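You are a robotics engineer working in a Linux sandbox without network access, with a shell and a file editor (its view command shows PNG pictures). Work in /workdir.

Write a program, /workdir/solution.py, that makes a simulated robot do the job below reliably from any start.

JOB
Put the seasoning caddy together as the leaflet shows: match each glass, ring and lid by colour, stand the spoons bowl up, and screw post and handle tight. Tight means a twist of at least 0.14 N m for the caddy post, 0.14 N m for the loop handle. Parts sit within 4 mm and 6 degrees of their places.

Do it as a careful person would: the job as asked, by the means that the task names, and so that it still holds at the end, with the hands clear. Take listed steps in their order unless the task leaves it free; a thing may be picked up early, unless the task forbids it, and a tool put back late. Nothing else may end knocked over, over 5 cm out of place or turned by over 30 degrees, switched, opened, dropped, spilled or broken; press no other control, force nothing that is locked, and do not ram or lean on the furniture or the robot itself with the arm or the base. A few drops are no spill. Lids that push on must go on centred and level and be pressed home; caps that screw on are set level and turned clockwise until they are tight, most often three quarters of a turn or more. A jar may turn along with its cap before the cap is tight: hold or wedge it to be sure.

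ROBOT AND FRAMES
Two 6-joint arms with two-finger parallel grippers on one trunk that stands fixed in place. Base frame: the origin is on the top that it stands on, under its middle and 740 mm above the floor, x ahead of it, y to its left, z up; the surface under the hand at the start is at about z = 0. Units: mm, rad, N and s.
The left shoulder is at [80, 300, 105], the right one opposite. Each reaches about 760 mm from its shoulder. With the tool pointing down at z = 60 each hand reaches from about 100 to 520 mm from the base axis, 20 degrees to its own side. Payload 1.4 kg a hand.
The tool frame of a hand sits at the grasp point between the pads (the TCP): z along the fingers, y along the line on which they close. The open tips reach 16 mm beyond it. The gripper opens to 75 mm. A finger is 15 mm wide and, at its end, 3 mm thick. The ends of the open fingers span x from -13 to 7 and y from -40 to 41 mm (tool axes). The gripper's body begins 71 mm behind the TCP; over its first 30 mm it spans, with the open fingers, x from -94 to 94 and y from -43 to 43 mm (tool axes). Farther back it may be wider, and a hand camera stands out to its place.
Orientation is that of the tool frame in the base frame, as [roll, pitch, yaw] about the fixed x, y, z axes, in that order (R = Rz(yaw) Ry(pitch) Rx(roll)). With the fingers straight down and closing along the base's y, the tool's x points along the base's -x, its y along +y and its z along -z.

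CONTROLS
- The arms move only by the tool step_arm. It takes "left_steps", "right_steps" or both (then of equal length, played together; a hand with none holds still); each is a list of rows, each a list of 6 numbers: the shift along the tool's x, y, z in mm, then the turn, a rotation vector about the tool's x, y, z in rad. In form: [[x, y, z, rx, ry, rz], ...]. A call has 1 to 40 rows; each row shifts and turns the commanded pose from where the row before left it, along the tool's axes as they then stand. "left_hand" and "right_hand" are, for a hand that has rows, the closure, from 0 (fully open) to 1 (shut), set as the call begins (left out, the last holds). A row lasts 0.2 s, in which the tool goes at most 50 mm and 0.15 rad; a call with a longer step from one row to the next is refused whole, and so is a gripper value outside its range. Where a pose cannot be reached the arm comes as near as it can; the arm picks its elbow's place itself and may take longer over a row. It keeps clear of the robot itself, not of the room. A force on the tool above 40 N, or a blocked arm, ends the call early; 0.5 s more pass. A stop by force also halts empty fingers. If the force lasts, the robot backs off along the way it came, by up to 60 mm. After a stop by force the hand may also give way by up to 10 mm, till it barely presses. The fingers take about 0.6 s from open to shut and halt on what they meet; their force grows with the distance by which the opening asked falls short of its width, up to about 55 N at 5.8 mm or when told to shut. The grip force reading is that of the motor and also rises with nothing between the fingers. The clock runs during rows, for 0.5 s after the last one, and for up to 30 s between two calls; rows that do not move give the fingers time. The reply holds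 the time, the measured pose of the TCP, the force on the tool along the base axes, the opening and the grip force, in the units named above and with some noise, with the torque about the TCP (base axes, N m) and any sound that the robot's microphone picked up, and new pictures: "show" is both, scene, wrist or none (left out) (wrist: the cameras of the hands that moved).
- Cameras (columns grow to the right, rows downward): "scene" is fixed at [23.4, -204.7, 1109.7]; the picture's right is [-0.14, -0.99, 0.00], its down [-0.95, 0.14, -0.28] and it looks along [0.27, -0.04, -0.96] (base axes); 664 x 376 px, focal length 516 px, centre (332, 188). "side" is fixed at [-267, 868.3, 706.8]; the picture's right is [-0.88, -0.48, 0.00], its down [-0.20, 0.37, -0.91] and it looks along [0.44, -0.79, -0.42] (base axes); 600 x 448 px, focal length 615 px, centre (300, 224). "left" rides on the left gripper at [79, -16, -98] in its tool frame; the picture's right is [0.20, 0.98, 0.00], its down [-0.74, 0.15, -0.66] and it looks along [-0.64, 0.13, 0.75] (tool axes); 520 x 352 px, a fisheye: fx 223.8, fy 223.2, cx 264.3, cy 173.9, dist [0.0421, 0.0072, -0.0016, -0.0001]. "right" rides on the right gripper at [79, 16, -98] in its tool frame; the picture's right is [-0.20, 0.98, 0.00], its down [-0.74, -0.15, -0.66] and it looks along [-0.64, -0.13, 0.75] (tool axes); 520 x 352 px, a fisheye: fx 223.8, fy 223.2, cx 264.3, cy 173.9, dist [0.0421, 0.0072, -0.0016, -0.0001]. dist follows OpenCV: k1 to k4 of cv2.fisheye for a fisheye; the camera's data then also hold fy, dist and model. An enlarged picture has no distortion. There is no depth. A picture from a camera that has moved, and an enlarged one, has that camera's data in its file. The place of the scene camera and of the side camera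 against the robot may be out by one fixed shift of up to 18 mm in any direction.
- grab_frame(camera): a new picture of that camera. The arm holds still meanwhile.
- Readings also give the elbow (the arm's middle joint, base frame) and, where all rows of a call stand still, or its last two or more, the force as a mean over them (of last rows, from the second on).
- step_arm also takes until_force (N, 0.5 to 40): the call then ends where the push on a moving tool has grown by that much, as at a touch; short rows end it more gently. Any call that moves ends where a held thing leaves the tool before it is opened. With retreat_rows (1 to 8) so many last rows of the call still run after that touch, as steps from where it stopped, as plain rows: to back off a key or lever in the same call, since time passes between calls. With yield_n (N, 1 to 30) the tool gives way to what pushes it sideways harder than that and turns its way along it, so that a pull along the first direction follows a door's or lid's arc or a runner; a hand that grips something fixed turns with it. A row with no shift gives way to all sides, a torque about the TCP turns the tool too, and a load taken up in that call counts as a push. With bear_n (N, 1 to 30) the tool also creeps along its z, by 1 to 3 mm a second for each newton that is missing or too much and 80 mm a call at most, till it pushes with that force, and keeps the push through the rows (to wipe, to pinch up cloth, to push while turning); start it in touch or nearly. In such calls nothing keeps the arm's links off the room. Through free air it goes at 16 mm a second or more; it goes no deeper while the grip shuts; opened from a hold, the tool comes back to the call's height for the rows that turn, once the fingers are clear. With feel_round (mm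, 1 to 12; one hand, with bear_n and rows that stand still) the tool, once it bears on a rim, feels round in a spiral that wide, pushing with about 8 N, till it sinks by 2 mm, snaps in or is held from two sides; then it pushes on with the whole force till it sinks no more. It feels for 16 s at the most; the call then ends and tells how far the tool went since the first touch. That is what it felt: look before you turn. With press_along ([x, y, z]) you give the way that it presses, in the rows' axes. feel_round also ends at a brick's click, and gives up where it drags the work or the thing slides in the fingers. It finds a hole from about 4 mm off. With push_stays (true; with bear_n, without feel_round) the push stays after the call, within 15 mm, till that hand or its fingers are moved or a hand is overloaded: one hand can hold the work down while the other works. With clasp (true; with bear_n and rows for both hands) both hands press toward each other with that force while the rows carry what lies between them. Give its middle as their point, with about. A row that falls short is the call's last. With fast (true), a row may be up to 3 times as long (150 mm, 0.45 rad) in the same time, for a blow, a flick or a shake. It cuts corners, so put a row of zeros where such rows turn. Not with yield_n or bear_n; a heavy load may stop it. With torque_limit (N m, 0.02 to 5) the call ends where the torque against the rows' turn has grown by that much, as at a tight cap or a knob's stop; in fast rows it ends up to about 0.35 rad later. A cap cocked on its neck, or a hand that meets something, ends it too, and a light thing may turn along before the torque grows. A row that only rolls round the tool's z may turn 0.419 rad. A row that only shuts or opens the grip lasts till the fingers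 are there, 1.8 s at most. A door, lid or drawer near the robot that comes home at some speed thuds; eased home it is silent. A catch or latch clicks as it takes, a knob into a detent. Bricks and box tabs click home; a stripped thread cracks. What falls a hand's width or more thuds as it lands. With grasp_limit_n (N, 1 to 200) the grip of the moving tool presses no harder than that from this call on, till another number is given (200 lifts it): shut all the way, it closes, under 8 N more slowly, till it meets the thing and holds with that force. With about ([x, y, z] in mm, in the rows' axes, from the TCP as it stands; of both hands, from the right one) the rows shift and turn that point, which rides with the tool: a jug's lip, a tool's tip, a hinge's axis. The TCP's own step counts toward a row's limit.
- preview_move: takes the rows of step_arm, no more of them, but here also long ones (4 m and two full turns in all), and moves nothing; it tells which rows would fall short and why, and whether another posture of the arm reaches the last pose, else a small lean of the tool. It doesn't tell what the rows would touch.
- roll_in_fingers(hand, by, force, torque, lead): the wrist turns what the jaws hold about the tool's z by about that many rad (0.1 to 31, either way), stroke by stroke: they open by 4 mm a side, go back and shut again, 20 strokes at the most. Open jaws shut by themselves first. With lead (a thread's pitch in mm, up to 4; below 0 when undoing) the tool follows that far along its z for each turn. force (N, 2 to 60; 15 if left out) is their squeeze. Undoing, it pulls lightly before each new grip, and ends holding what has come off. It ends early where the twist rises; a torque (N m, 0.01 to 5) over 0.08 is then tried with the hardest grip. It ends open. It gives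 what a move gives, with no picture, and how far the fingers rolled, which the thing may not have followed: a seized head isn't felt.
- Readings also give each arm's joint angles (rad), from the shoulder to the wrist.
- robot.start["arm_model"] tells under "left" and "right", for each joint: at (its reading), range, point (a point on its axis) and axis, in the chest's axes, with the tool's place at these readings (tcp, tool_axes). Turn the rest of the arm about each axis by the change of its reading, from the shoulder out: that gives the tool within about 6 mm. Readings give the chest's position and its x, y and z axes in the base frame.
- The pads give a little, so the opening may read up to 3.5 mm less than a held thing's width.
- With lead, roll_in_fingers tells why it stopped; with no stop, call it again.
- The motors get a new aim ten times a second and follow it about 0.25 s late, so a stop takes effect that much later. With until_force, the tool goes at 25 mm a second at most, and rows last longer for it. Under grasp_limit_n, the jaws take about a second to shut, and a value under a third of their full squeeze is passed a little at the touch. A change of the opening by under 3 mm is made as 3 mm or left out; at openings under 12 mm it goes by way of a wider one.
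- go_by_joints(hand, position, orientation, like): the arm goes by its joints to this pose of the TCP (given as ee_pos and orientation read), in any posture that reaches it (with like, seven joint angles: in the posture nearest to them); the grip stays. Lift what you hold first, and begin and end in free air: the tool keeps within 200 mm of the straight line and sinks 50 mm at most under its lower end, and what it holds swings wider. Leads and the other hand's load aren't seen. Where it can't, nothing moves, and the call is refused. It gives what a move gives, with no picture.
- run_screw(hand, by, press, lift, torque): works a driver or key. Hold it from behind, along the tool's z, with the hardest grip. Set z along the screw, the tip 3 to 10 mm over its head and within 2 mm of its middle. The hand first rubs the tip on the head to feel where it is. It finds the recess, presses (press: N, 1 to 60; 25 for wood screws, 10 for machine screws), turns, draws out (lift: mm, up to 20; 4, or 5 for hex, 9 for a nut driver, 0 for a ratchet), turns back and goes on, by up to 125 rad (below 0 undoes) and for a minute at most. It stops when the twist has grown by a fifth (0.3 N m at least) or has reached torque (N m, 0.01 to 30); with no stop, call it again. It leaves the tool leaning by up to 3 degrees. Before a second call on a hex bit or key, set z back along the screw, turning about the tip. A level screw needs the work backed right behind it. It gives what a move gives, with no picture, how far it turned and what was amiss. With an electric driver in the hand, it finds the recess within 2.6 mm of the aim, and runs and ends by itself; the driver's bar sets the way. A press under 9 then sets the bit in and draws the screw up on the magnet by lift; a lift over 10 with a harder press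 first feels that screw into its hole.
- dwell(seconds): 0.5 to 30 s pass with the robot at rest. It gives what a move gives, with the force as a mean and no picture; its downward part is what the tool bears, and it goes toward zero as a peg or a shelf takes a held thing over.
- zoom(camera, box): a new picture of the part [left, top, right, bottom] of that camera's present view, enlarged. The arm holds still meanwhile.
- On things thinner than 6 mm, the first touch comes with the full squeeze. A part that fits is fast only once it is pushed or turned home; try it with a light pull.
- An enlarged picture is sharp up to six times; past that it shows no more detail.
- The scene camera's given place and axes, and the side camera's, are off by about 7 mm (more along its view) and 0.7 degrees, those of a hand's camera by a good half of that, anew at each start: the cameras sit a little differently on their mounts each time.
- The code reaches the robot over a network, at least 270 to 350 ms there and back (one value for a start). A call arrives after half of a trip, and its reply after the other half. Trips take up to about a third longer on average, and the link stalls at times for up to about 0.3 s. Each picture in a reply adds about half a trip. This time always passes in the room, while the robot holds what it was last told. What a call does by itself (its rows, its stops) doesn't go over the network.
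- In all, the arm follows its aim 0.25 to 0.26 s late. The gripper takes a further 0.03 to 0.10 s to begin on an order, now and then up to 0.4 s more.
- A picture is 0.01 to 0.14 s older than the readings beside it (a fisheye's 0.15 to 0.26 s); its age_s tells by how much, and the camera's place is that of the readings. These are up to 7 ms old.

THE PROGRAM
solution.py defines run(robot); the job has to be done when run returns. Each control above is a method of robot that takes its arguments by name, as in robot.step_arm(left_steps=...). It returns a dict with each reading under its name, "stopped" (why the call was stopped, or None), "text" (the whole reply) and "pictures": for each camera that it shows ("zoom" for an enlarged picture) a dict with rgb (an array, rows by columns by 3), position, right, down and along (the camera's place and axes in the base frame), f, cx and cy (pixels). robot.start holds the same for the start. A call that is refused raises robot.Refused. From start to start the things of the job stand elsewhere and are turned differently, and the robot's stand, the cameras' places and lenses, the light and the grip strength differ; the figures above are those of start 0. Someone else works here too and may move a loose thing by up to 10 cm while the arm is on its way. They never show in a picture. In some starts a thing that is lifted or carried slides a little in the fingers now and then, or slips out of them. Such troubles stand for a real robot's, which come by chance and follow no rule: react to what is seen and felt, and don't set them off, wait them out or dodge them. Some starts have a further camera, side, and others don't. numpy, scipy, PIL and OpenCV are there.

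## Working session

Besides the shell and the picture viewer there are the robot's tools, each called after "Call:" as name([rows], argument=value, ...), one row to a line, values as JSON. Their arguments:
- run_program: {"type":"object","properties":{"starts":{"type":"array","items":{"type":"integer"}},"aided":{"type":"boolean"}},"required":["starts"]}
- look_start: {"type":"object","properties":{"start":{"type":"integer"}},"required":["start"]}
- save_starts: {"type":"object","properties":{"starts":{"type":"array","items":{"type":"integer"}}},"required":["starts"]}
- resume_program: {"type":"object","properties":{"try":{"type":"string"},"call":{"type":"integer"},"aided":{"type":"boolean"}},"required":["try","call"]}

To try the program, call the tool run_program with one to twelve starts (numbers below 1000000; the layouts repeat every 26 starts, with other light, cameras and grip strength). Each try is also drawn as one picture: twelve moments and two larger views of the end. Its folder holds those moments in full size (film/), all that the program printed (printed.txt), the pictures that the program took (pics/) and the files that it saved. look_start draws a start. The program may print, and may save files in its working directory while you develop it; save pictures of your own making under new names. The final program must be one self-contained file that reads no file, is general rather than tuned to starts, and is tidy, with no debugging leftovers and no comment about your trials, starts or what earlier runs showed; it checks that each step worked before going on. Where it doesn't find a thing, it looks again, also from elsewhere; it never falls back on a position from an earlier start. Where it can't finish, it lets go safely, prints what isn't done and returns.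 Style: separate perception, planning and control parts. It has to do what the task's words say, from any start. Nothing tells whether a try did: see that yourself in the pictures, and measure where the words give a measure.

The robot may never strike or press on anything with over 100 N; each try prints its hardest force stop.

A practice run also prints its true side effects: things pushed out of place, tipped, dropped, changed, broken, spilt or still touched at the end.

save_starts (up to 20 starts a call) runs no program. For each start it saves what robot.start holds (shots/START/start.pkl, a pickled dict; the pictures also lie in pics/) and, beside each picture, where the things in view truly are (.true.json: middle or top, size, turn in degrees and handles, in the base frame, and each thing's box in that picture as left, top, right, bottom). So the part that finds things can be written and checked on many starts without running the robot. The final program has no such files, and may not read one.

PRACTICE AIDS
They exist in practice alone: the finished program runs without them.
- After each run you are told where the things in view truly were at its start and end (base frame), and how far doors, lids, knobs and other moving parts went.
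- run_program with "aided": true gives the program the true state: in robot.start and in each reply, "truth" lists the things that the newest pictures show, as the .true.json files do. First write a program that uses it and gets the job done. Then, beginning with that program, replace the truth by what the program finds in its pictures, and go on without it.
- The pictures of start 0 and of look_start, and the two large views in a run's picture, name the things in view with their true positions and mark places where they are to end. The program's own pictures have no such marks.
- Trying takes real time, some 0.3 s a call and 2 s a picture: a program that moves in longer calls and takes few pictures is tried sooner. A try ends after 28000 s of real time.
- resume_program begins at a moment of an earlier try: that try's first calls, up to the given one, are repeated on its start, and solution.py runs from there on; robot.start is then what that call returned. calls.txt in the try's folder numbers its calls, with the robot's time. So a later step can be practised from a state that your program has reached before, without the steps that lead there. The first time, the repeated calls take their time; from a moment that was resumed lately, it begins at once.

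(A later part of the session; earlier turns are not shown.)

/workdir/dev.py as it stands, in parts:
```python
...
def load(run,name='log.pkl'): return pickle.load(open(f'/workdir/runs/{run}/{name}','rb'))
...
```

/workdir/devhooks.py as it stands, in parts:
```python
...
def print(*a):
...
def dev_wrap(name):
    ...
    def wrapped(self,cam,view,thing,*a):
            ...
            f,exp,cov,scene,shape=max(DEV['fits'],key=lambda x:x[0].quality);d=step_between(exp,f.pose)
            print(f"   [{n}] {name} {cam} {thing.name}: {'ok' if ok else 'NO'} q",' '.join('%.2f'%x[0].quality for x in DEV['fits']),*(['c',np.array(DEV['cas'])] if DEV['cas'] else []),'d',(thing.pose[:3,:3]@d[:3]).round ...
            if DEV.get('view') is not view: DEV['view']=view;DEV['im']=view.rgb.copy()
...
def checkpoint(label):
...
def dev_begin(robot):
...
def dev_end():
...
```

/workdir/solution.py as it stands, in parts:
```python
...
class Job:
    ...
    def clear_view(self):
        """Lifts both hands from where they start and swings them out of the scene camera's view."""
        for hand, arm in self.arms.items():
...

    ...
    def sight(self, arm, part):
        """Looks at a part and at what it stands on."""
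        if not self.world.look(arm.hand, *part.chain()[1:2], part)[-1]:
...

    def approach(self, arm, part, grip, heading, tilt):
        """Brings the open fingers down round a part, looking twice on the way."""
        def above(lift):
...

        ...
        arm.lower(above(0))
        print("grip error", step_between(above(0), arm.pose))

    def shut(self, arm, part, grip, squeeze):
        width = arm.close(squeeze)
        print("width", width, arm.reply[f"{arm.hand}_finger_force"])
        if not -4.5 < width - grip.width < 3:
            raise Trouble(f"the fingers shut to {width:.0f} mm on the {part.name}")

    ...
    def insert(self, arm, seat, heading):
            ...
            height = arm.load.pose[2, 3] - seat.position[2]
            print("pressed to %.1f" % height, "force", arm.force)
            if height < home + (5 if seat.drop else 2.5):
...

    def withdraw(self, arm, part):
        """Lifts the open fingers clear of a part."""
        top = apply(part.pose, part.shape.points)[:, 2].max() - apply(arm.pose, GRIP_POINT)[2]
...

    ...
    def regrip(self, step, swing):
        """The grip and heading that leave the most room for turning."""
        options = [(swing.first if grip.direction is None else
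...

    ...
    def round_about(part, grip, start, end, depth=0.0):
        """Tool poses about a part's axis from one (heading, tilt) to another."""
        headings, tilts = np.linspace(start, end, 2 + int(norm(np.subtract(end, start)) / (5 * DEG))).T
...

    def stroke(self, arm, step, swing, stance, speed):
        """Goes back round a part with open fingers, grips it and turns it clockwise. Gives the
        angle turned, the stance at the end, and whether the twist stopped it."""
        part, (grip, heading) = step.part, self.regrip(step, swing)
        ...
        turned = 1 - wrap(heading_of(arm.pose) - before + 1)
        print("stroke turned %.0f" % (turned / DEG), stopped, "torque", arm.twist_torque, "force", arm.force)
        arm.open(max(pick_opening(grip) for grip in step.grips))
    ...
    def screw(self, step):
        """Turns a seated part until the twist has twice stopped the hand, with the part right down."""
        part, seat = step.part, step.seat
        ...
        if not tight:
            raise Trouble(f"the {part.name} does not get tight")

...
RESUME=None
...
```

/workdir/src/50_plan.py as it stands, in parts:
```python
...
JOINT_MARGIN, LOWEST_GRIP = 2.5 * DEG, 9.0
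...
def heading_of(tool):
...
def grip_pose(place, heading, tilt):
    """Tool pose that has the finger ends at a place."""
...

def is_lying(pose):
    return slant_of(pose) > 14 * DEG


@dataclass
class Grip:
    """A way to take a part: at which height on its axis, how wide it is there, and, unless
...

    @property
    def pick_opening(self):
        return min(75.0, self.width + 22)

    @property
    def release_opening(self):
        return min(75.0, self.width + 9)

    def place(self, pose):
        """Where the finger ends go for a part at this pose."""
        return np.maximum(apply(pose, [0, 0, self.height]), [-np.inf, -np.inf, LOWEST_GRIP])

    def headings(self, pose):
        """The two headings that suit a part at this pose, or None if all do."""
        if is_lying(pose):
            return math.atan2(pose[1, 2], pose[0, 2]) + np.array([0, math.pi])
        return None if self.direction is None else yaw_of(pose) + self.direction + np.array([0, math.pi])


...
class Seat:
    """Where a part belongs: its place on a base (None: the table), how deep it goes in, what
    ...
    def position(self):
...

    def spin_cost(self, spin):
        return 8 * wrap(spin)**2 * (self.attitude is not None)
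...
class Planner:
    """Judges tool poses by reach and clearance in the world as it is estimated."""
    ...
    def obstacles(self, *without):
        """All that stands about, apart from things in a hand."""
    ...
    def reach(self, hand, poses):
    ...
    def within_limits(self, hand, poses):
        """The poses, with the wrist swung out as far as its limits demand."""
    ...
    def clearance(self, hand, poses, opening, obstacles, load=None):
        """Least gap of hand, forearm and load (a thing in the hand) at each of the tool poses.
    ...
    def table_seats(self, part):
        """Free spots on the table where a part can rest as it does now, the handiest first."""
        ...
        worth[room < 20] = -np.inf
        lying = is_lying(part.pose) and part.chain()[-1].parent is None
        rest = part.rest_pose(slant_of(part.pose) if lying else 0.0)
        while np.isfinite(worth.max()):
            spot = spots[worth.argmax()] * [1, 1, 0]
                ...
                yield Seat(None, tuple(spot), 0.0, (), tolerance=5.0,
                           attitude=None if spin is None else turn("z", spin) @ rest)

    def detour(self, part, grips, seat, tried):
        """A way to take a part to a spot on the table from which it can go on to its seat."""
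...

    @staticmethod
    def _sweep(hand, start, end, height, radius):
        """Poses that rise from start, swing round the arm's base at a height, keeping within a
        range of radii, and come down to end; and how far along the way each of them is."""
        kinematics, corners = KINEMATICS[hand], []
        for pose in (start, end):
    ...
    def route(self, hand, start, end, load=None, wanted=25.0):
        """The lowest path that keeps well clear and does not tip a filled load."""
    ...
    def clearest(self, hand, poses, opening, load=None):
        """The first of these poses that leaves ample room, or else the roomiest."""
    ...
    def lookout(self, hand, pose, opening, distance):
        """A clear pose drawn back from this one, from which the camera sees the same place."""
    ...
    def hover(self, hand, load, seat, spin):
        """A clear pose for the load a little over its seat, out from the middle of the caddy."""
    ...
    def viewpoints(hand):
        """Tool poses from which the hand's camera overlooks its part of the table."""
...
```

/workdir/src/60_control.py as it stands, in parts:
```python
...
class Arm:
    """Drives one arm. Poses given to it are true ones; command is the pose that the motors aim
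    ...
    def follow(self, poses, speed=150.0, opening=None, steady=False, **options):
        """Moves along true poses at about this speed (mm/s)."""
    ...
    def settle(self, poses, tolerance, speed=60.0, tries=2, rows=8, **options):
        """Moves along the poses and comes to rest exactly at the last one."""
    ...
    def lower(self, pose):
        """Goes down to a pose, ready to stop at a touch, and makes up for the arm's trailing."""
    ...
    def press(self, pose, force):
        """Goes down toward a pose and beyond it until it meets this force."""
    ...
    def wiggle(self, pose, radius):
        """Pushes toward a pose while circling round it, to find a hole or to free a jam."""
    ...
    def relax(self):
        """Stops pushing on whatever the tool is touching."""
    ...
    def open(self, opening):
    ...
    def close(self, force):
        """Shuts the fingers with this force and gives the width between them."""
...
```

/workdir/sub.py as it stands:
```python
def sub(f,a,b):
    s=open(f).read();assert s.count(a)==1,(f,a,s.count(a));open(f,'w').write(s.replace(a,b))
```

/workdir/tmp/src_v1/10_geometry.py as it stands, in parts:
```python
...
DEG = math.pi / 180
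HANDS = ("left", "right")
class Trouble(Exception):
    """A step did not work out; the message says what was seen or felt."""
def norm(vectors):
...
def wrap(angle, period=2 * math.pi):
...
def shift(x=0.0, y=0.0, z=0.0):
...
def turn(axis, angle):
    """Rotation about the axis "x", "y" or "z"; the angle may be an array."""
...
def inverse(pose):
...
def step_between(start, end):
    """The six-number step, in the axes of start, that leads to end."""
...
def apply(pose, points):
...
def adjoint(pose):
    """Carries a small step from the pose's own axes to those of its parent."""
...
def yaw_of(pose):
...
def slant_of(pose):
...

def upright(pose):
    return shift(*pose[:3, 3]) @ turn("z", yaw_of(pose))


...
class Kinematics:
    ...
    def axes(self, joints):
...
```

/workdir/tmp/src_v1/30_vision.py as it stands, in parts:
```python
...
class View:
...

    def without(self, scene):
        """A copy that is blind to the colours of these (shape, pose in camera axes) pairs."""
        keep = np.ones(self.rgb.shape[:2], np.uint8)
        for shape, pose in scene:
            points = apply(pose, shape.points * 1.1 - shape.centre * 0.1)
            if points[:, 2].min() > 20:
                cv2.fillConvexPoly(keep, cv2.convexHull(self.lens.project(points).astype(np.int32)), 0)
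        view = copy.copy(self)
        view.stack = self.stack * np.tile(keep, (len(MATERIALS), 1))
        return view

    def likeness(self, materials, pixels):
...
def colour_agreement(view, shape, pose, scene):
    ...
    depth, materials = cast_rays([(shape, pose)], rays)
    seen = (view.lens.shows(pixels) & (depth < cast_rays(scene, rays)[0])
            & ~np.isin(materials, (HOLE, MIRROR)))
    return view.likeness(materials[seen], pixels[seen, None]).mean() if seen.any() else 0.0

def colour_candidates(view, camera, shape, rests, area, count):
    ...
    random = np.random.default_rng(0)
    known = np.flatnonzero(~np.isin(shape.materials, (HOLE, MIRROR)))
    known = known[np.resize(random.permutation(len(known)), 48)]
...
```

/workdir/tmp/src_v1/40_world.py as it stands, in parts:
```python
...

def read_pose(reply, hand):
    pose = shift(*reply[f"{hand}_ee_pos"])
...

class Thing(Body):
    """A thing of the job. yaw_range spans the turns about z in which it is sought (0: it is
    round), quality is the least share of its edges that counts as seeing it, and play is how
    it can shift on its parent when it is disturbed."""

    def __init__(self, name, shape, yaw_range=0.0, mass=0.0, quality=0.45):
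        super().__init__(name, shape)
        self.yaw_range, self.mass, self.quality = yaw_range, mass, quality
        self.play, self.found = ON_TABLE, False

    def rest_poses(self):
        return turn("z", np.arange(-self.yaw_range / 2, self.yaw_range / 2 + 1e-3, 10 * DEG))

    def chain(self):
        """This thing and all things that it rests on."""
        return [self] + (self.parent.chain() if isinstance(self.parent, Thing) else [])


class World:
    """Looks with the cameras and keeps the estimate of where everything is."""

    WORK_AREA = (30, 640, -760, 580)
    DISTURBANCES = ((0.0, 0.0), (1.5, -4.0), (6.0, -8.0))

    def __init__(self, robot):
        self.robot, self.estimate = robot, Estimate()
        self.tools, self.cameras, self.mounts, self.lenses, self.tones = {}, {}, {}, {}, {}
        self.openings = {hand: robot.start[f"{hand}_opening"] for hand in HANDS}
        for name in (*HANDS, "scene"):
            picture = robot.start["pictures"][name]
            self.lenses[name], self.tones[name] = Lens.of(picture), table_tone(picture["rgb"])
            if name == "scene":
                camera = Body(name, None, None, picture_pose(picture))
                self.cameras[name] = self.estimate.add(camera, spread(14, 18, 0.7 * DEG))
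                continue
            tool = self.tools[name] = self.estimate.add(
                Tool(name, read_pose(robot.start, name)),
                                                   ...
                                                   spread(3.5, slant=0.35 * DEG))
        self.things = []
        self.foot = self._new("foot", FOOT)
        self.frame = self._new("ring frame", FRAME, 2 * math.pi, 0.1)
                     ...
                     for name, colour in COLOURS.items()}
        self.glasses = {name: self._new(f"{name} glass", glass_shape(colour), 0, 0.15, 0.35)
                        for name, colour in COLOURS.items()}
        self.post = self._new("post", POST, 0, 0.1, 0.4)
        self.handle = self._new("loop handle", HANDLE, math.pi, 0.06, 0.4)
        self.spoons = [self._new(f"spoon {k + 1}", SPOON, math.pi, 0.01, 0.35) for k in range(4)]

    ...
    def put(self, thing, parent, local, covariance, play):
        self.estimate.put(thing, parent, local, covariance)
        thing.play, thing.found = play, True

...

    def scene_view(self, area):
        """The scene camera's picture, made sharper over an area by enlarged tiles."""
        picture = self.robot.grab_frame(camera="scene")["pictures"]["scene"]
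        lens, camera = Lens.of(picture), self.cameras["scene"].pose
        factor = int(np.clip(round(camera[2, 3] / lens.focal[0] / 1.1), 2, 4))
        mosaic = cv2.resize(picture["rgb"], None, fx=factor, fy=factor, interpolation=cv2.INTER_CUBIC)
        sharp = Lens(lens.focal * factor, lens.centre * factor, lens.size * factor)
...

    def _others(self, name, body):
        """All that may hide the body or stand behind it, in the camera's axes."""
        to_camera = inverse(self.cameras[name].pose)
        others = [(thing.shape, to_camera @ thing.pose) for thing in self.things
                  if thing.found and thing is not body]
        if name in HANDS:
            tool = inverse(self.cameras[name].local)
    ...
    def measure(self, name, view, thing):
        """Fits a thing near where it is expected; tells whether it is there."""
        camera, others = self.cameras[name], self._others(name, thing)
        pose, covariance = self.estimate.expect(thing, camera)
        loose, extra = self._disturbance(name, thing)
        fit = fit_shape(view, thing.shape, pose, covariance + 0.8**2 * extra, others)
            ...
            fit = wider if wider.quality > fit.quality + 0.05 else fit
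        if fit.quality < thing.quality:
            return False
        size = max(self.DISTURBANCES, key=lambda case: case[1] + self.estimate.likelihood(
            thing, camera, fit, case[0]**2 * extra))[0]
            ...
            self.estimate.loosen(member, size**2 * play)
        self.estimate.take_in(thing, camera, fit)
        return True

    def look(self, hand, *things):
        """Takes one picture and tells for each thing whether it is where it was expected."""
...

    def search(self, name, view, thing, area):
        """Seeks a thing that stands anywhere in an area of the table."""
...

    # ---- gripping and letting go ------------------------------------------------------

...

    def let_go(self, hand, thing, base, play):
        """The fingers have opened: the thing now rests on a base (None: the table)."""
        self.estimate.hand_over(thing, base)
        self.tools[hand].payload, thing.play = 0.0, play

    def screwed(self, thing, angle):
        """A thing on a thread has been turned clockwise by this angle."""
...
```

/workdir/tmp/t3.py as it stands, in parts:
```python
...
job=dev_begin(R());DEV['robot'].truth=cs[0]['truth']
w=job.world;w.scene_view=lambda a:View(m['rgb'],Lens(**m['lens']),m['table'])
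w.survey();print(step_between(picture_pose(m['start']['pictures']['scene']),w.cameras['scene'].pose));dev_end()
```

```bash
cd /workdir && cat > tmp/ed1.py <<'EOF'
from sub import sub
V='src/30_vision.py';W='src/40_world.py';P='src/50_plan.py'
sub(V,'''    def without(self, scene):
        """A copy that is blind to the colours of these (shape, pose in camera axes) pairs."""
        keep = np.ones(self.rgb.shape[:2], np.uint8)
        for shape, pose in scene:
            points = apply(pose, shape.points * 1.1 - shape.centre * 0.1)
            if points[:, 2].min() > 20:
                cv2.fillConvexPoly(keep, cv2.convexHull(self.lens.project(points).astype(np.int32)), 0)
        view = copy.copy(self)
        view.stack = self.stack * np.tile(keep, (len(MATERIALS), 1))
        return view
''','''    @property
    def maps(self):
        return self.stack.reshape(len(MATERIALS), *self.rgb.shape[:2])

    def without(self, scene, clutter=0.0):
        """A copy for seeking: blind to the clutter and to these (shape, pose in camera axes)
        pairs, and taking all that is not table for possible metal."""
        keep = np.ones(self.rgb.shape[:2], np.float32) - clutter
        for shape, pose in scene:
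            points = apply(pose, shape.points * 1.1 - shape.centre * 0.1)
            if points[:, 2].min() > 20:
                cv2.fillConvexPoly(keep, cv2.convexHull(self.lens.project(points).astype(np.int32)), 0)
        maps = self.maps.copy()
        maps[MIRROR] = maps[STEEL] = 1 - maps[TABLE]
        view = copy.copy(self)
        view.stack = np.vstack(maps * keep)
        return view
''')
sub(V,'''    seen = (view.lens.shows(pixels) & (depth < cast_rays(scene, rays)[0])
            & ~np.isin(materials, (HOLE, MIRROR)))
''','''    seen = view.lens.shows(pixels) & (depth < cast_rays(scene, rays)[0]) & (materials != HOLE)
''')
sub(V,"known = np.flatnonzero(~np.isin(shape.materials, (HOLE, MIRROR)))","known = np.flatnonzero(shape.materials != HOLE)")

s=open(W).read()
a=s.index('class Thing(Body):');b=s.index('class World:')
s=s[:a]+'''class Thing(Body):
    """A thing of the job. yaw_range spans the turns about z in which it is sought (0: it is
    round), quality is the least share of its edges that counts as seeing it, and lying is its
    slant when it has fallen over.

    found tells that it has a place, sure that nothing speaks against that place, and play how
    it can shift on its parent when it is disturbed."""

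    def __init__(self, name, shape, yaw_range=0.0, mass=0.0, quality=0.45, lying=None):
        super().__init__(name, shape)
        self.yaw_range, self.mass, self.quality, self.lying = yaw_range, mass, quality, lying
        self.found, self.sure, self.play = False, False, ON_TABLE

    @property
    def held(self):
        return isinstance(self.parent, Tool)

    def chain(self):
        """This thing and all things that it rests on."""
        return [self] + (self.parent.chain() if isinstance(self.parent, Thing) else [])

    def lying_pose(self):
        """Its pose when it lies on the table, with its middle over the origin."""
        pose = turn("x", self.lying) @ shift(*-self.shape.centre)
        return shift(z=-apply(pose, self.shape.points)[:, 2].min()) @ pose

    def rest_poses(self):
        """The ways in which it may be found on the table."""
        yaws = np.arange(-self.yaw_range / 2, self.yaw_range / 2 + 1e-3, 10 * DEG)
        poses = list(turn("z", yaw_of(self.pose) + yaws))
        if self.lying:
            poses += list(turn("z", np.arange(36) * 10 * DEG) @ self.lying_pose())
        return poses


'''+s[b:]
open(W,'w').write(s)
sub(W,'''        self.things = []
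''','''        self.things, self.clutter = [], 0.0
        self.enlargement = int(np.clip(round(
            self.cameras["scene"].pose[2, 3] / self.lenses["scene"].focal[0] / 1.1), 2, 4))
''')
sub(W,'glass_shape(colour), 0, 0.15, 0.35)','glass_shape(colour), 0, 0.2, 0.35)')
sub(W,'''POST, 0, 0.1, 0.4)''','''POST, 0, 0.1, 0.4, 90 * DEG)''')
sub(W,'''HANDLE, math.pi, 0.06, 0.4)''','''HANDLE, math.pi, 0.06, 0.4, 97 * DEG)''')
sub(W,'''        self.spoons = [self._new(f"spoon {k + 1}", SPOON, math.pi, 0.01, 0.35) for k in range(4)]''',
'''        self.spoons = [self._new(f"spoon {k + 1}", SPOON, math.pi, 0.01, 0.35, 90 * DEG)
                       for k in range(4)]''')
sub(W,"thing.play, thing.found = play, True","thing.play, thing.found, thing.sure = play, True, True")
sub(W,'''        lens, camera = Lens.of(picture), self.cameras["scene"].pose
        factor = int(np.clip(round(camera[2, 3] / lens.focal[0] / 1.1), 2, 4))
''','''        lens, camera, factor = Lens.of(picture), self.cameras["scene"].pose, self.enlargement
''')
sub(W,'''    def _others(self, name, body):
        """All that may hide the body or stand behind it, in the camera's axes."""
        to_camera = inverse(self.cameras[name].pose)
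        others = [(thing.shape, to_camera @ thing.pose) for thing in self.things
                  if thing.found and thing is not body]
''','''    def _scene(self, name, things):
        """The things and the camera's own hand, as (shape, pose in camera axes) pairs."""
        to_camera = inverse(self.cameras[name].pose)
        others = [(thing.shape, to_camera @ thing.pose) for thing in things if thing.found]
''')
sub(W,'''        camera, others = self.cameras[name], self._others(name, thing)
        pose, covariance = self.estimate.expect(thing, camera)
''','''        camera = self.cameras[name]
        others = self._scene(name, [other for other in self.things if other is not thing])
        pose, covariance = self.estimate.expect(thing, camera)
''')
sub(W,'''        if fit.quality < thing.quality:
            return False
        size =''','''        thing.sure = fit.quality >= thing.quality
        if not thing.sure:
            return False
        size =''')
s=open(W).read()
a=s.index('    def search(self');b=s.index('    # ---- gripping and letting go')
s=s[:a]+'''    def search(self, name, view, thing):
        """Seeks a thing on the table: round its last place or, if it has none, anywhere."""
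        camera, area = self.cameras[name], self.WORK_AREA
        if thing.found:
            x, y = thing.pose[:2, 3]
            area = (x - self.STRAY, x + self.STRAY, y - self.STRAY, y + self.STRAY)
        known = [other for other in self.things if other.sure and thing not in other.chain()]
        others = self._scene(name, known)
        fresh = view.without(others[:len(known)], self.clutter if name == "scene" and thing.found else 0.0)
        best, best_score, place = None, thing.quality + 0.3, None
        for candidate in colour_candidates(fresh, camera.pose, thing.shape, thing.rest_poses(), area, 4):
            pose = inverse(camera.pose) @ candidate
            sight = np.r_[inverse(pose)[:3, 3] * 0.008, 0, 0, 0]
            covariance = np.outer(sight, sight) + resting(
                thing, candidate, max(5, thing.shape.radius / 10), 1, 0.5 * DEG, 7 * DEG)
            fit = fit_shape(view, thing.shape, pose, covariance, others)
            score = fit.quality + min(colour_agreement(fresh, thing.shape, fit.pose, others), 0.5)
            overlap = min((shape.distance(apply(inverse(other) @ fit.pose, thing.shape.points)).min()
                           for shape, other in others), default=0.0)
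            if fit.quality > thing.quality and score > best_score and overlap > -6:
                best, best_score, place = fit, score, candidate
            if best_score > 1.2:
                break
        if best is not None:
            uneven = 1.0 * (thing.lying is not None)
            self.put(thing, None, place, resting(thing, place, 60, 0.15 + uneven, (0.1 + uneven) * DEG, 0.5),
                     ON_TABLE + resting(thing, place, uneven, uneven, uneven * DEG, 0))
            self.estimate.take_in(thing, camera, best)
            if thing is self.frame.parent:
                self.estimate.loosen(self.frame, spread(0, yaw=12 * DEG))
        return best is not None

    def missing(self):
        return [thing for thing in self.things if not thing.sure and not thing.held]

    def seek(self, name, view):
        """Searches a picture for all that is missing. The small parts come on their holders."""
        for thing in self.missing():
            if thing.found or not thing.lying:
                self.search(name, view, thing)
        if self.stand.found and not self.post.found:
            far = math.copysign(STAND_PLACE, self.stand.pose[0, 0])
            for thing, place in ((self.post, -far), (self.handle, far)):
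                self.put(thing, self.stand, shift(place, 0, STAND_TOP) @ turn("z", math.pi / 2),
                         spread(2.5, 0.4, 0.3 * DEG, 3 * DEG if thing.yaw_range else 0), ON_TABLE)
        if self.rack.found and not self.spoons[0].found:
            for spoon, place in zip(self.spoons, RACK_HOLES):
                self.put(spoon, self.rack, shift(place, 0, RACK_FLOOR) @ turn("z", math.pi / 2),
                         spread(1.5, 0.4, 3 * DEG, 6 * DEG), IN_HOLE)

    def survey(self):
        """Checks all that stands on the table with the scene camera, and seeks what is missing."""
        view, first = self.scene_view(self.WORK_AREA), not any(thing.found for thing in self.things)
        for thing in self.things:
            if thing.sure and thing.parent is None:
                self.measure("scene", view, thing)
        self.seek("scene", view)
        if first:
            rest = view.without(self._scene("scene", self.things)).maps[MIRROR]
            self.clutter = cv2.dilate(cv2.erode(rest, np.ones((9, 9))), np.ones((19, 19)))

'''+s[b:]
open(W,'w').write(s)
sub(W,'''    WORK_AREA = (30, 640, -760, 580)
''','''    WORK_AREA, STRAY = (30, 640, -760, 580), 220
''')
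sub(W,'''def read_pose(reply, hand):''','''def resting(thing, pose, across, up, slant, yaw):
    """Covariance of a pose on the table from its scatter in the table's own directions."""
    carry = adjoint(inverse(pose) @ shift(*apply(pose, thing.shape.centre)[:2]))
    return carry @ spread(across, up, slant, yaw * bool(thing.yaw_range or is_lying(pose))) @ carry.T


def read_pose(reply, hand):''')
sub(W,'''    def screwed(self, thing, angle):''','''    def lose(self, hand, thing, seat):
        """A thing has slipped out of the fingers: into its seat, if it was over it, or onto the table."""
        x, y = thing.pose[:2, 3]
        over_seat = norm(seat.position[:2] - [x, y]) < 10
        local = (shift(*seat.place) @ turn("z", yaw_of(thing.pose) - yaw_of(seat.base.pose)) if over_seat
                 else shift(x, y) @ turn("z", yaw_of(thing.pose)))
        self.put(thing, seat.base if over_seat else None, local,
                 spread(2.0, 3.0, 3 * DEG, 10 * DEG * bool(thing.yaw_range)), IN_HOLE)
        self.tools[hand].payload, thing.sure = 0.0, False

    def screwed(self, thing, angle):''')
sub(P,'''def is_lying(pose):
    return slant_of(pose) > 14 * DEG


''','')
sub('src/10_geometry.py','''def upright(pose):
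    return shift(*pose[:3, 3]) @ turn("z", yaw_of(pose))
''','''def is_lying(pose):
    return slant_of(pose) > 14 * DEG
''')
sub(P,'''        lying = is_lying(part.pose) and part.chain()[-1].parent is None
        rest = part.rest_pose(slant_of(part.pose) if lying else 0.0)
''','''        lying = part.lying and (part.shape is SPOON or slant_of(part.pose) > 45 * DEG)
''')
sub(P,'turn("z", spin) @ rest)\n\n    def detour','turn("z", spin) @ part.lying_pose())\n\n    def detour')
sub(P,'''    def spin_cost(self, spin):''','''    def holds(self, part):
        """Whether the part has been seen to sit here; on a thread it may yet stand proud."""
        offset = part.pose[:3, 3] - self.position
        return (part.sure and part.parent is self.base and norm(offset[:2]) < 3.5
                and -3.5 < offset[2] < 2.5 + 5 * self.threaded and slant_of(part.pose) < 5.5 * DEG)

    def spin_cost(self, spin):''')
EOF
python3 tmp/ed1.py 2>&1 || PYTHONPATH=. python3 tmp/ed1.py; grep -n "upright(" src/*
```

```text
(no output)
```

```bash
cd /workdir && cat > tmp/ed2.py <<'EOF'
from sub import sub
W='src/40_world.py'
sub(W,'''        thing.sure = fit.quality >= thing.quality
        if not thing.sure:
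            return False
''','''        if fit.quality < thing.quality:
            return False
''')
sub(W,'''        self.estimate.take_in(thing, camera, fit)
        return True
''','''        self.estimate.take_in(thing, camera, fit)
        thing.sure = True
        return True
''')
sub(W,'''                self.measure("scene", view, thing)
''','''                thing.sure = self.measure("scene", view, thing)
''')
EOF
PYTHONPATH=. python3 tmp/ed2.py
cat > src/70_job.py <<'EOF'


# ======================================================================================
# The job
# ======================================================================================

HARDEST_GRIP, TIGHT_TWIST, MOST_TURNS, ATTEMPTS = 60.0, 0.22, 7, 7


@dataclass
class Step:
    """One part to fit: where it goes, how hard it is gripped, and how, standing or lying."""
    part: Thing
    seat: Seat
    squeeze: float
    standing: tuple
    lying: tuple = None
    tried: list = field(default_factory=list)

    @property
    def grips(self):
        return self.lying if self.lying and is_lying(self.part.pose) else self.standing


def leaflet_steps(world):
    """The steps in the leaflet's order."""
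    foot, frame, colours = world.foot, world.frame, ("yellow", "white", "green", "red")
    steps = [Step(frame, Seat(foot, (0, 0, FOOT_TOP), STUD_TOP - FOOT_TOP, (foot,),
                              attitude=turn("z", yaw_of(frame.pose))), 45, (Grip(43.5, 27),)),
             Step(world.post, Seat(foot, (0, 0, FOOT_TOP + HUB_TOP), 12, (frame, foot), threaded=True),
                  45, (Grip(32, 22),))]
    steps += [Step(world.glasses[colour], Seat(frame, (*RINGS[colour], 0), RING_TOP, (frame, foot), 1.2),
                   35, (Grip(58, 54),)) for colour in colours]
    steps += [Step(world.lids[colour], Seat(world.glasses[colour], (0, 0, GLASS_TOP - PLUG_DEPTH), PLUG_DEPTH,
                                            (frame, world.glasses[colour]), push=10),
                   30, (Grip(22, 19),)) for colour in colours]
    steps += [Step(world.handle, Seat(world.post, (0, 0, POST_SHOULDER), 12, (frame, world.post), threaded=True),
                   45, (Grip(43, 58, math.pi / 2), Grip(43, 9, 0.0, 1.0)), (Grip(47, 58, math.pi / 2),))]
    tubes = sorted(TUBES, key=lambda tube: -(frame.pose[:2, :2] @ tube) @ (
        foot.pose[:2, 3] - KINEMATICS["right" if world.rack.pose[1, 3] < 0 else "left"].base[:2]))
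    steps += [Step(spoon, Seat(frame, (*tube, TUBE_FLOOR), TUBE_TOP - TUBE_FLOOR, (frame,), drop=18),
                   25, (Grip(62, 8.7, 0.0),), (Grip(52, 8.7, math.pi / 2),))
              for spoon, tube in zip(world.spoons, tubes)]
    return steps


class Job:
    def __init__(self, robot):
        self.world = World(robot)
        self.planner = Planner(self.world)
        self.arms = {hand: Arm(robot, self.world, hand) for hand in HANDS}
        self.parked, self.steps = set(), []

    # ---- getting about and finding things ---------------------------------------------

    def clear_view(self):
        """Lifts both hands from where they start and swings them out of the scene camera's view."""
        for hand, arm in self.arms.items():
            raised = self.planner.within_limits(hand, shift(z=30) @ arm.pose)
            high = shift(*raised[:2, 3], 230) @ attitude(heading_of(raised), 25 * DEG)
            arm.follow([raised, *self.planner.route(hand, self.planner.within_limits(hand, high),
                                                    self.planner.parking(hand))])
            self.world.calibrate_camera(hand)
            self.parked.add(hand)

    def park(self, arm):
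        if arm.hand not in self.parked:
            arm.follow(self.planner.route(arm.hand, arm.pose, self.planner.parking(arm.hand)), 180)
            self.parked.add(arm.hand)

    def travel(self, arm, pose, opening=None):
        for other in self.arms.values():
            if other is not arm:
                self.park(other)
        self.parked.discard(arm.hand)
        arm.follow(self.planner.route(arm.hand, arm.pose, pose, arm.load),
                   180 if arm.load is None else 100, opening)

    def look_around(self, wanted):
        """Goes on searching, with the hands' cameras too, while any of these things is missing."""
        for arm in self.arms.values():
            for viewpoint in self.planner.viewpoints(arm.hand):
                if all(thing.sure for thing in wanted):
                    return
                self.travel(arm, viewpoint, 75.0)
                self.world.seek(arm.hand, self.world.wide_view(arm.hand))
                self.world.seek("scene", self.world.scene_view())

    def confirm(self, arm, *things):
        """Looks at things; unless it sees one of them, they are in doubt."""
        if not any(self.world.look(arm.hand, *things)):
            self.doubt(*things)

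    @staticmethod
    def doubt(*things):
        for thing in things:
            thing.sure = False
        raise Trouble(f"the {things[0].name} is not seen where it should be")

    # ---- taking a part ----------------------------------------------------------------

    def gripping(self, part, pick, lift=0.0):
        """Tool pose for taking a part as it is now estimated, raised by a lift."""
        headings = pick.grip.headings(part.pose)
        heading = pick.heading + (0 if headings is None else wrap(headings[0] - pick.heading, math.pi))
        pose = shift(z=lift) @ grip_pose(pick.grip.place(part.pose), heading, pick.tilt)
        return self.planner.within_limits(pick.hand, pose)

    @staticmethod
    def overhang(part, place):
        """How far a part stands up over a place."""
        return apply(part.pose, part.shape.points)[:, 2].max() - place[2]

    def sight(self, arm, part):
        """Looks at a part and at what it stands on."""
        if not self.world.look(arm.hand, *part.chain()[1:2], part)[-1]:
            self.doubt(part)

    def overlook(self, part, pick):
        """Looks at a part from a little way off."""
        arm, opening = self.arms[pick.hand], pick.grip.pick_opening
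        over = self.gripping(part, pick, self.overhang(part, pick.grip.place(part.pose)))
        self.travel(arm, self.planner.lookout(arm.hand, over, opening, 80), opening)
        self.sight(arm, part)

    def approach(self, part, pick):
        """Brings the open fingers down round a part, looking twice on the way."""
        self.overlook(part, pick)
        arm, top = self.arms[pick.hand], self.overhang(part, pick.grip.place(part.pose))
        arm.settle(self.planner.route(arm.hand, arm.pose, self.gripping(part, pick, top + 12)), 2.0, 100)
        self.sight(arm, part)
        if norm(arm.pose[:2, 3] - self.gripping(part, pick)[:2, 3]) > 4:
            arm.follow([self.gripping(part, pick, top + 8)], 40)
        if pick.grip.place(part.pose)[2] > LOWEST_GRIP + 3:
            arm.lower(self.gripping(part, pick))
        else:
            arm.press(self.gripping(part, pick), 4)
            arm.relax()
        print("grip error", step_between(self.gripping(part, pick), arm.pose))

    def shut(self, arm, part, grip, squeeze):
        width = arm.close(squeeze)
        print("width", width, arm.reply[f"{arm.hand}_finger_force"])
        if not -4.5 < width - grip.width < 3:
            part.sure = False
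            raise Trouble(f"the fingers shut to {width:.0f} mm on the {part.name}")

    def take(self, step, pick):
        part, arm = step.part, self.arms[pick.hand]
        print("pick", part.name, pick.hand, pick.grip, round(pick.heading / DEG), round(pick.tilt / DEG), round(pick.cost, 1))
        step.tried.append(pick)
        self.approach(part, pick)
        self.shut(arm, part, pick.grip, step.squeeze)
        lift = max(45.0, step.seat.depth + 10 if part.parent is step.seat.base else 0.0)
        self.world.gripped(arm.hand, part, aligns=pick.grip.direction is not None)
        arm.load, arm.grip = part, pick.grip
        arm.follow([self.planner.within_limits(arm.hand, shift(z=lift) @ arm.pose)], 50)
        self.world.look(arm.hand, part)
        return arm

    # ---- setting a part down ----------------------------------------------------------

    @staticmethod
    def holding(arm, seat, spin, height):
        """Tool pose that holds the load this far over its seat."""
        return seat.pose(spin, height) @ inverse(arm.load.local)

    def inspect(self, arm, seat, part):
        """Measures how far a part is from its seat. A held part may be hidden."""
        *landmarks, seen = self.world.look(arm.hand, *seat.landmarks, part)
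        if landmarks and not any(landmarks):
            self.doubt(seat.base.chain()[-1])
        if not seen and not part.held:
            self.doubt(part)
        offset = part.pose[:3, 3] - seat.position
        print("offset", offset, "slant %.1f" % (slant_of(part.pose) / DEG), "force", arm.reply[f"{arm.hand}_contact_force"])
        return offset

    def line_up(self, arm, seat, spin):
        self.travel(arm, self.planner.hover(arm.hand, arm.load, seat, spin))
        self.inspect(arm, seat, arm.load)
        for _ in range(4):
            if self.planner.reach(arm.hand, self.holding(arm, seat, spin, seat.depth + 5)) < 0:
                raise Trouble(f"the {arm.load.name} cannot be held upright over its place")
            arm.settle([self.holding(arm, seat, spin, seat.depth + 5)], seat.tolerance)
            offset = self.inspect(arm, seat, arm.load)
            if norm(offset[:2]) < 1.3 * seat.tolerance and slant_of(
                    inverse(seat.pose(spin)) @ arm.load.pose) < 2.5 * DEG:
                return

    def insert(self, arm, seat, spin):
        """Brings the load down into its seat, feeling round for the way in where it stops short."""
        home = seat.drop + 5.0 * seat.threaded
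        for more, radius in ((0, 0), (2, 2.0), (5, 4.0)):
            if radius:
                arm.wiggle(self.holding(arm, seat, spin, height - 9), radius)
            if seat.drop:
                arm.follow([self.holding(arm, seat, spin, home - 3)], 25, until_force=5 + more, may_stop=True)
            else:
                arm.press(self.holding(arm, seat, spin, home), seat.push + more)
            height = self.inspect(arm, seat, arm.load)[2]
            print("pressed to %.1f" % height)
            if height < home + (6 if seat.drop else 2.5) or seat.base is None:
                return
        raise Trouble(f"the {arm.load.name} stops {height - home:.0f} mm short of its place")

    def withdraw(self, arm, part):
        """Lifts the open fingers clear of a part."""
        lifts = np.linspace(5, self.overhang(part, apply(arm.pose, GRIP_POINT)) + 25, 5)
        arm.follow(self.planner.within_limits(arm.hand, shift(z=lifts) @ arm.pose), 60)

    def release(self, arm, seat):
        part = arm.load
        arm.relax()
        arm.open(arm.grip.release_opening)
        arm.load = None
        self.world.let_go(arm.hand, part, seat)
        self.withdraw(arm, part)
        self.inspect(arm, seat, part)

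    def set_down(self, arm, seats):
        """Puts the load on the first of these seats to which the hand can bring it."""
        for seat in itertools.islice(seats, 16):
            spin = self.planner.spin(arm.hand, arm.load, arm.grip, seat)
            if spin is not None:
                self.line_up(arm, seat, spin)
                self.insert(arm, seat, spin)
                return self.release(arm, seat)
        raise Trouble(f"there is no place for the {arm.load.name}")

    def bring(self, step):
        """Brings a part to its seat or, if no hand can, to a better place on the table."""
        part, seat = step.part, step.seat
        arm = next((arm for arm in self.arms.values() if arm.load is part), None)
        if arm is None:
            pick = self.planner.pick(part, part.pose, step.grips, seat, step.tried)
            if pick is None:
                pick, seat = self.planner.detour(part, step.grips, seat, step.tried)
            if not part.sure:
                step.tried.append(pick)
                return self.overlook(part, pick)
            arm = self.take(step, pick)
        self.set_down(arm, itertools.chain([seat], self.planner.table_seats(part)))

    # ---- screwing ---------------------------------------------------------------------

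    @staticmethod
    def regrip(step, swing):
        """The grip and heading that leave the most room for turning."""
        def heading(grip):
            suited = grip.headings(step.part.pose)
            return swing.first + (0 if suited is None else 0.1 - (swing.first + 0.1 - suited[0]) % math.pi)

        grip = max(step.standing, key=heading)
        return grip, heading(grip)

    @staticmethod
    def round_about(part, grip, start, end, depth=0.0):
        """Tool poses about a part's axis from one (heading, tilt) to another."""
        headings, tilts = np.linspace(start, end, 2 + int(norm(np.subtract(end, start)) / (5 * DEG))).T
        return grip_pose(grip.place(part.pose) - [0, 0, depth], headings, tilts)

    def stroke(self, step, swing, stance, speed):
        """Goes back round a part with open fingers, grips it and turns it clockwise. Gives the
        angle turned, the stance at the end, and whether the twist stopped it."""
        part, arm, (grip, heading) = step.part, self.arms[swing.entry.hand], self.regrip(step, swing)
        arm.settle(self.round_about(part, grip, stance, (heading, swing.tilt)), 3.0, 400,
                   tries=1, rows=4, fast=True)
        self.shut(arm, part, grip, HARDEST_GRIP)
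        before = heading_of(arm.pose)
        path = self.round_about(part, grip, (heading, swing.tilt), (swing.last, swing.tilt), depth=5)
        stopped = arm.follow(path, speed, torque_limit=TIGHT_TWIST, may_stop=True, steady=True)
        turned = 1 - wrap(heading_of(arm.pose) - before + 1)
        print("stroke turned %.0f" % (turned / DEG), stopped, "torque", arm.reply[f"{arm.hand}_wrist_torque"], "force", arm.reply[f"{arm.hand}_contact_force"])
        arm.open(swing.entry.grip.pick_opening)
        self.world.screwed(part, turned)
        return turned, (heading - turned, swing.tilt), stopped

    def screw(self, step):
        """Turns a seated part until the twist has twice stopped the hand, with the part right down."""
        part, swing = step.part, self.planner.swing(step.part, step.standing, set(HANDS) - self.parked)
        print("swing", swing.entry.hand, np.array([swing.tilt, swing.first, swing.last, swing.entry.heading, swing.entry.tilt]) / DEG)
        arm, grip = self.arms[swing.entry.hand], swing.entry.grip
        entry, stance = (swing.entry.heading, swing.entry.tilt), (swing.entry.heading, swing.tilt)
        self.approach(part, swing.entry)
        arm.follow(self.round_about(part, grip, entry, stance))
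        snug, tight, total = False, False, 0.0
        while not tight and total < MOST_TURNS * 2 * math.pi:
            turned, stance, stopped = self.stroke(step, swing, stance, 100 if snug else 210)
            down = self.inspect(arm, step.seat, part)[2] < 1.5
            snug, tight = stopped and down, stopped and down and snug and turned < 30 * DEG
            total += max(turned, 1.0)
        back = (swing.entry.heading, swing.tilt)
        arm.follow([*self.round_about(part, grip, stance, back), *self.round_about(part, grip, back, entry)], 200)
        self.withdraw(arm, part)
        if not tight:
            raise Trouble(f"the {part.name} does not get tight")

    # ---- the whole job ----------------------------------------------------------------

    def back_off(self, arm, seat):
        """Takes the hand up from whatever it was doing; it keeps a load that it still has."""
        if arm.load is not None and arm.opening < 2.5:
            self.world.lose(arm.hand, arm.load, seat)
            arm.load = None
        arm.relax()
        if arm.load is None:
            arm.open(min(75.0, arm.opening + 16))
        rise = self.planner.rise(arm.hand, arm.pose, arm.load)
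        arm.follow(rise, 60)

    def recover(self, step):
        """After trouble: gets the hands clear and finds out anew where things are."""
        for arm in [arm for arm in self.arms.values() if arm.hand not in self.parked]:
            self.back_off(arm, step.seat)
            if arm.load is None:
                self.park(arm)
            elif self.world.missing():
                aside = next(self.planner.table_seats(arm.load)).position
                self.travel(arm, self.planner.aside(arm.hand, arm.pose, aside))
            else:
                return
        self.world.survey()
        if len(step.tried) > 2 and not step.part.held:
            self.look_around([step.part])

    def perform(self, step):
        troubled = False
        for _ in range(ATTEMPTS):
            try:
                if troubled:
                    self.recover(step)
                troubled = False
                if not step.seat.holds(step.part):
                    self.bring(step)
                if step.seat.holds(step.part):
                    if step.seat.threaded:
                        checkpoint("screw")
                    return self.screw(step) if step.seat.threaded else None
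            except Trouble as trouble:
                print(f"Trouble: {trouble}.")
                troubled = True
        raise Trouble(f"the {step.part.name} could not be fitted")

    def begin(self):
        self.clear_view()
        self.world.survey()
        needed = [thing for thing in self.world.things if thing is not self.world.leaflet]
        self.look_around(needed)
        for thing in needed:
            if not thing.found:
                raise Trouble(f"the {thing.name} is not found")
        self.steps = leaflet_steps(self.world)
EOF
cat > tmp/ed3.py <<'EOF'
from sub import sub
W='src/40_world.py';P='src/50_plan.py';J='src/70_job.py'
sub(W,'''    def let_go(self, hand, thing, base, play):
        """The fingers have opened: the thing now rests on a base (None: the table)."""
        self.estimate.hand_over(thing, base)
        self.tools[hand].payload, thing.play = 0.0, play
''','''    def let_go(self, hand, thing, seat):
        """The fingers have opened: the thing now rests on a seat, into which it may have dropped."""
        self.estimate.hand_over(thing, seat.base)
        if seat.drop:
            thing.local = shift(*seat.place) @ turn("z", yaw_of(thing.local))
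        self.estimate.loosen(thing, spread(0.7, 1.0, 1.5 * DEG, 3 * DEG * bool(thing.yaw_range)))
        self.tools[hand].payload, thing.play = 0.0, IN_HOLE if seat.base else spread(1.0, slant=1.5 * DEG)
''')
sub(W,'''    def scene_view(self, area):
        """The scene camera's picture, made sharper over an area by enlarged tiles."""
''','''    def scene_view(self):
        """The scene camera's picture, made sharper over the work area by enlarged tiles."""
        area = self.WORK_AREA
''')
sub(W,'self.scene_view(self.WORK_AREA)','self.scene_view()')
sub(P,'''    @staticmethod
    def parking(hand):''','''    def rise(self, hand, pose, load):
        """A path straight up until hand and load are in the clear."""
        poses = self.within_limits(hand, shift(z=np.arange(10, 111, 10)) @ pose)
        gap = self.clearance(hand, poses, self.world.openings[hand], self.obstacles(), load)
        return poses[:3 + np.minimum(gap[2:], 20).argmax()]

    def aside(self, hand, pose):
        """A pose at this height, as far round from the caddy as the table goes."""
        base = KINEMATICS[hand].base
        swing = wrap(KINEMATICS[hand].sign * -40 * DEG - KINEMATICS[hand].bearing(pose[:3, 3]))
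        pose = shift(*base) @ turn("z", swing) @ shift(*-base) @ pose
        return self.clearest(hand, shift(z=np.arange(0, 100, 20)) @ pose, self.world.openings[hand])

    @staticmethod
    def parking(hand):''')
sub(J,'''                aside = next(self.planner.table_seats(arm.load)).position
                self.travel(arm, self.planner.aside(arm.hand, arm.pose, aside))
''','''                self.travel(arm, self.planner.aside(arm.hand, arm.pose, arm.load))
''')
sub(P,'def aside(self, hand, pose):','def aside(self, hand, pose, load):')
sub(P,'''shift(z=np.arange(0, 100, 20)) @ pose, self.world.openings[hand])''','''shift(z=np.arange(0, 100, 20)) @ pose, self.world.openings[hand], load)''')
sub(J,'''    def confirm(self, arm, *things):
        """Looks at things; unless it sees one of them, they are in doubt."""
        if not any(self.world.look(arm.hand, *things)):
            self.doubt(*things)

    @staticmethod
    def doubt(*things):
        for thing in things:
            thing.sure = False
        raise Trouble(f"the {things[0].name} is not seen where it should be")
''','''    @staticmethod
    def doubt(thing):
        thing.sure = False
        raise Trouble(f"the {thing.name} is not seen where it should be")
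''')
EOF
PYTHONPATH=. python3 tmp/ed3.py
cat > exp/full.py <<'EOF'
FIRST,LAST=0,99
def run(robot):
    job=dev_begin(robot)
    try:
        if not RESUME: job.begin()
        for k,step in enumerate(job.steps):
            if FIRST<=k<=LAST and not getattr(step,'done',False):
                checkpoint(f'{k} {step.part.name}');job.perform(step);step.done=True
        checkpoint('end')
    except Exception: print(traceback.format_exc())
    finally: dev_end()
EOF
sed -i 's/w.scene_view=lambda a:/w.scene_view=lambda:/' tmp/t3.py
for s in 0 1 2; do PYTHONPATH=. python3 tmp/t3.py 010_start$s | cut -c1-170; done; python3 -c "
import json;d=json.load(open('shots/0/pics/000_scene.true.json'));print(type(d));print(d if isinstance(d,list) else d.keys())" | cut -c1-1500; ls shots/0 shots/0/pics
```

```text
<class 'dict'>
dict_keys(['time_s', 'things'])
shots/0:
pics
start.pkl

shots/0/pics:
000_left.json
000_left.png
000_left.true.json
000_right.json
000_right.png
000_right.true.json
000_scene.json
000_scene.png
000_scene.true.json
000_side.json
000_side.png
000_side.true.jsonTraceback (most recent call last):
  File "/workdir/tmp/t3.py", line 1, in <module>
    exec(open('dev.py').read())
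    ~~~~^^^^^^^^^^^^^^^^^^^^^^^
  File "<string>", line 7, in <module>
  File "<string>", line 5, in loadsrc
  File "/workdir/src/10_geometry.py", line 16, in <module>
    import cv2
ModuleNotFoundError: No module named 'cv2'
Traceback (most recent call last):
  File "/workdir/tmp/t3.py", line 1, in <module>
    exec(open('dev.py').read())
    ~~~~^^^^^^^^^^^^^^^^^^^^^^^
  File "<string>", line 7, in <module>
  File "<string>", line 5, in loadsrc
  File "/workdir/src/10_geometry.py", line 16, in <module>
    import cv2
ModuleNotFoundError: No module named 'cv2'
Traceback (most recent call last):
  File "/workdir/tmp/t3.py", line 1, in <module>
    exec(open('dev.py').read())
    ~~~~^^^^^^^^^^^^^^^^^^^^^^^
  File "<string>", line 7, in <module>
  File "<string>", line 5, in loadsrc
  File "/workdir/src/10_geometry.py", line 16, in <module>
    import cv2
ModuleNotFoundError: No module named 'cv2'
```

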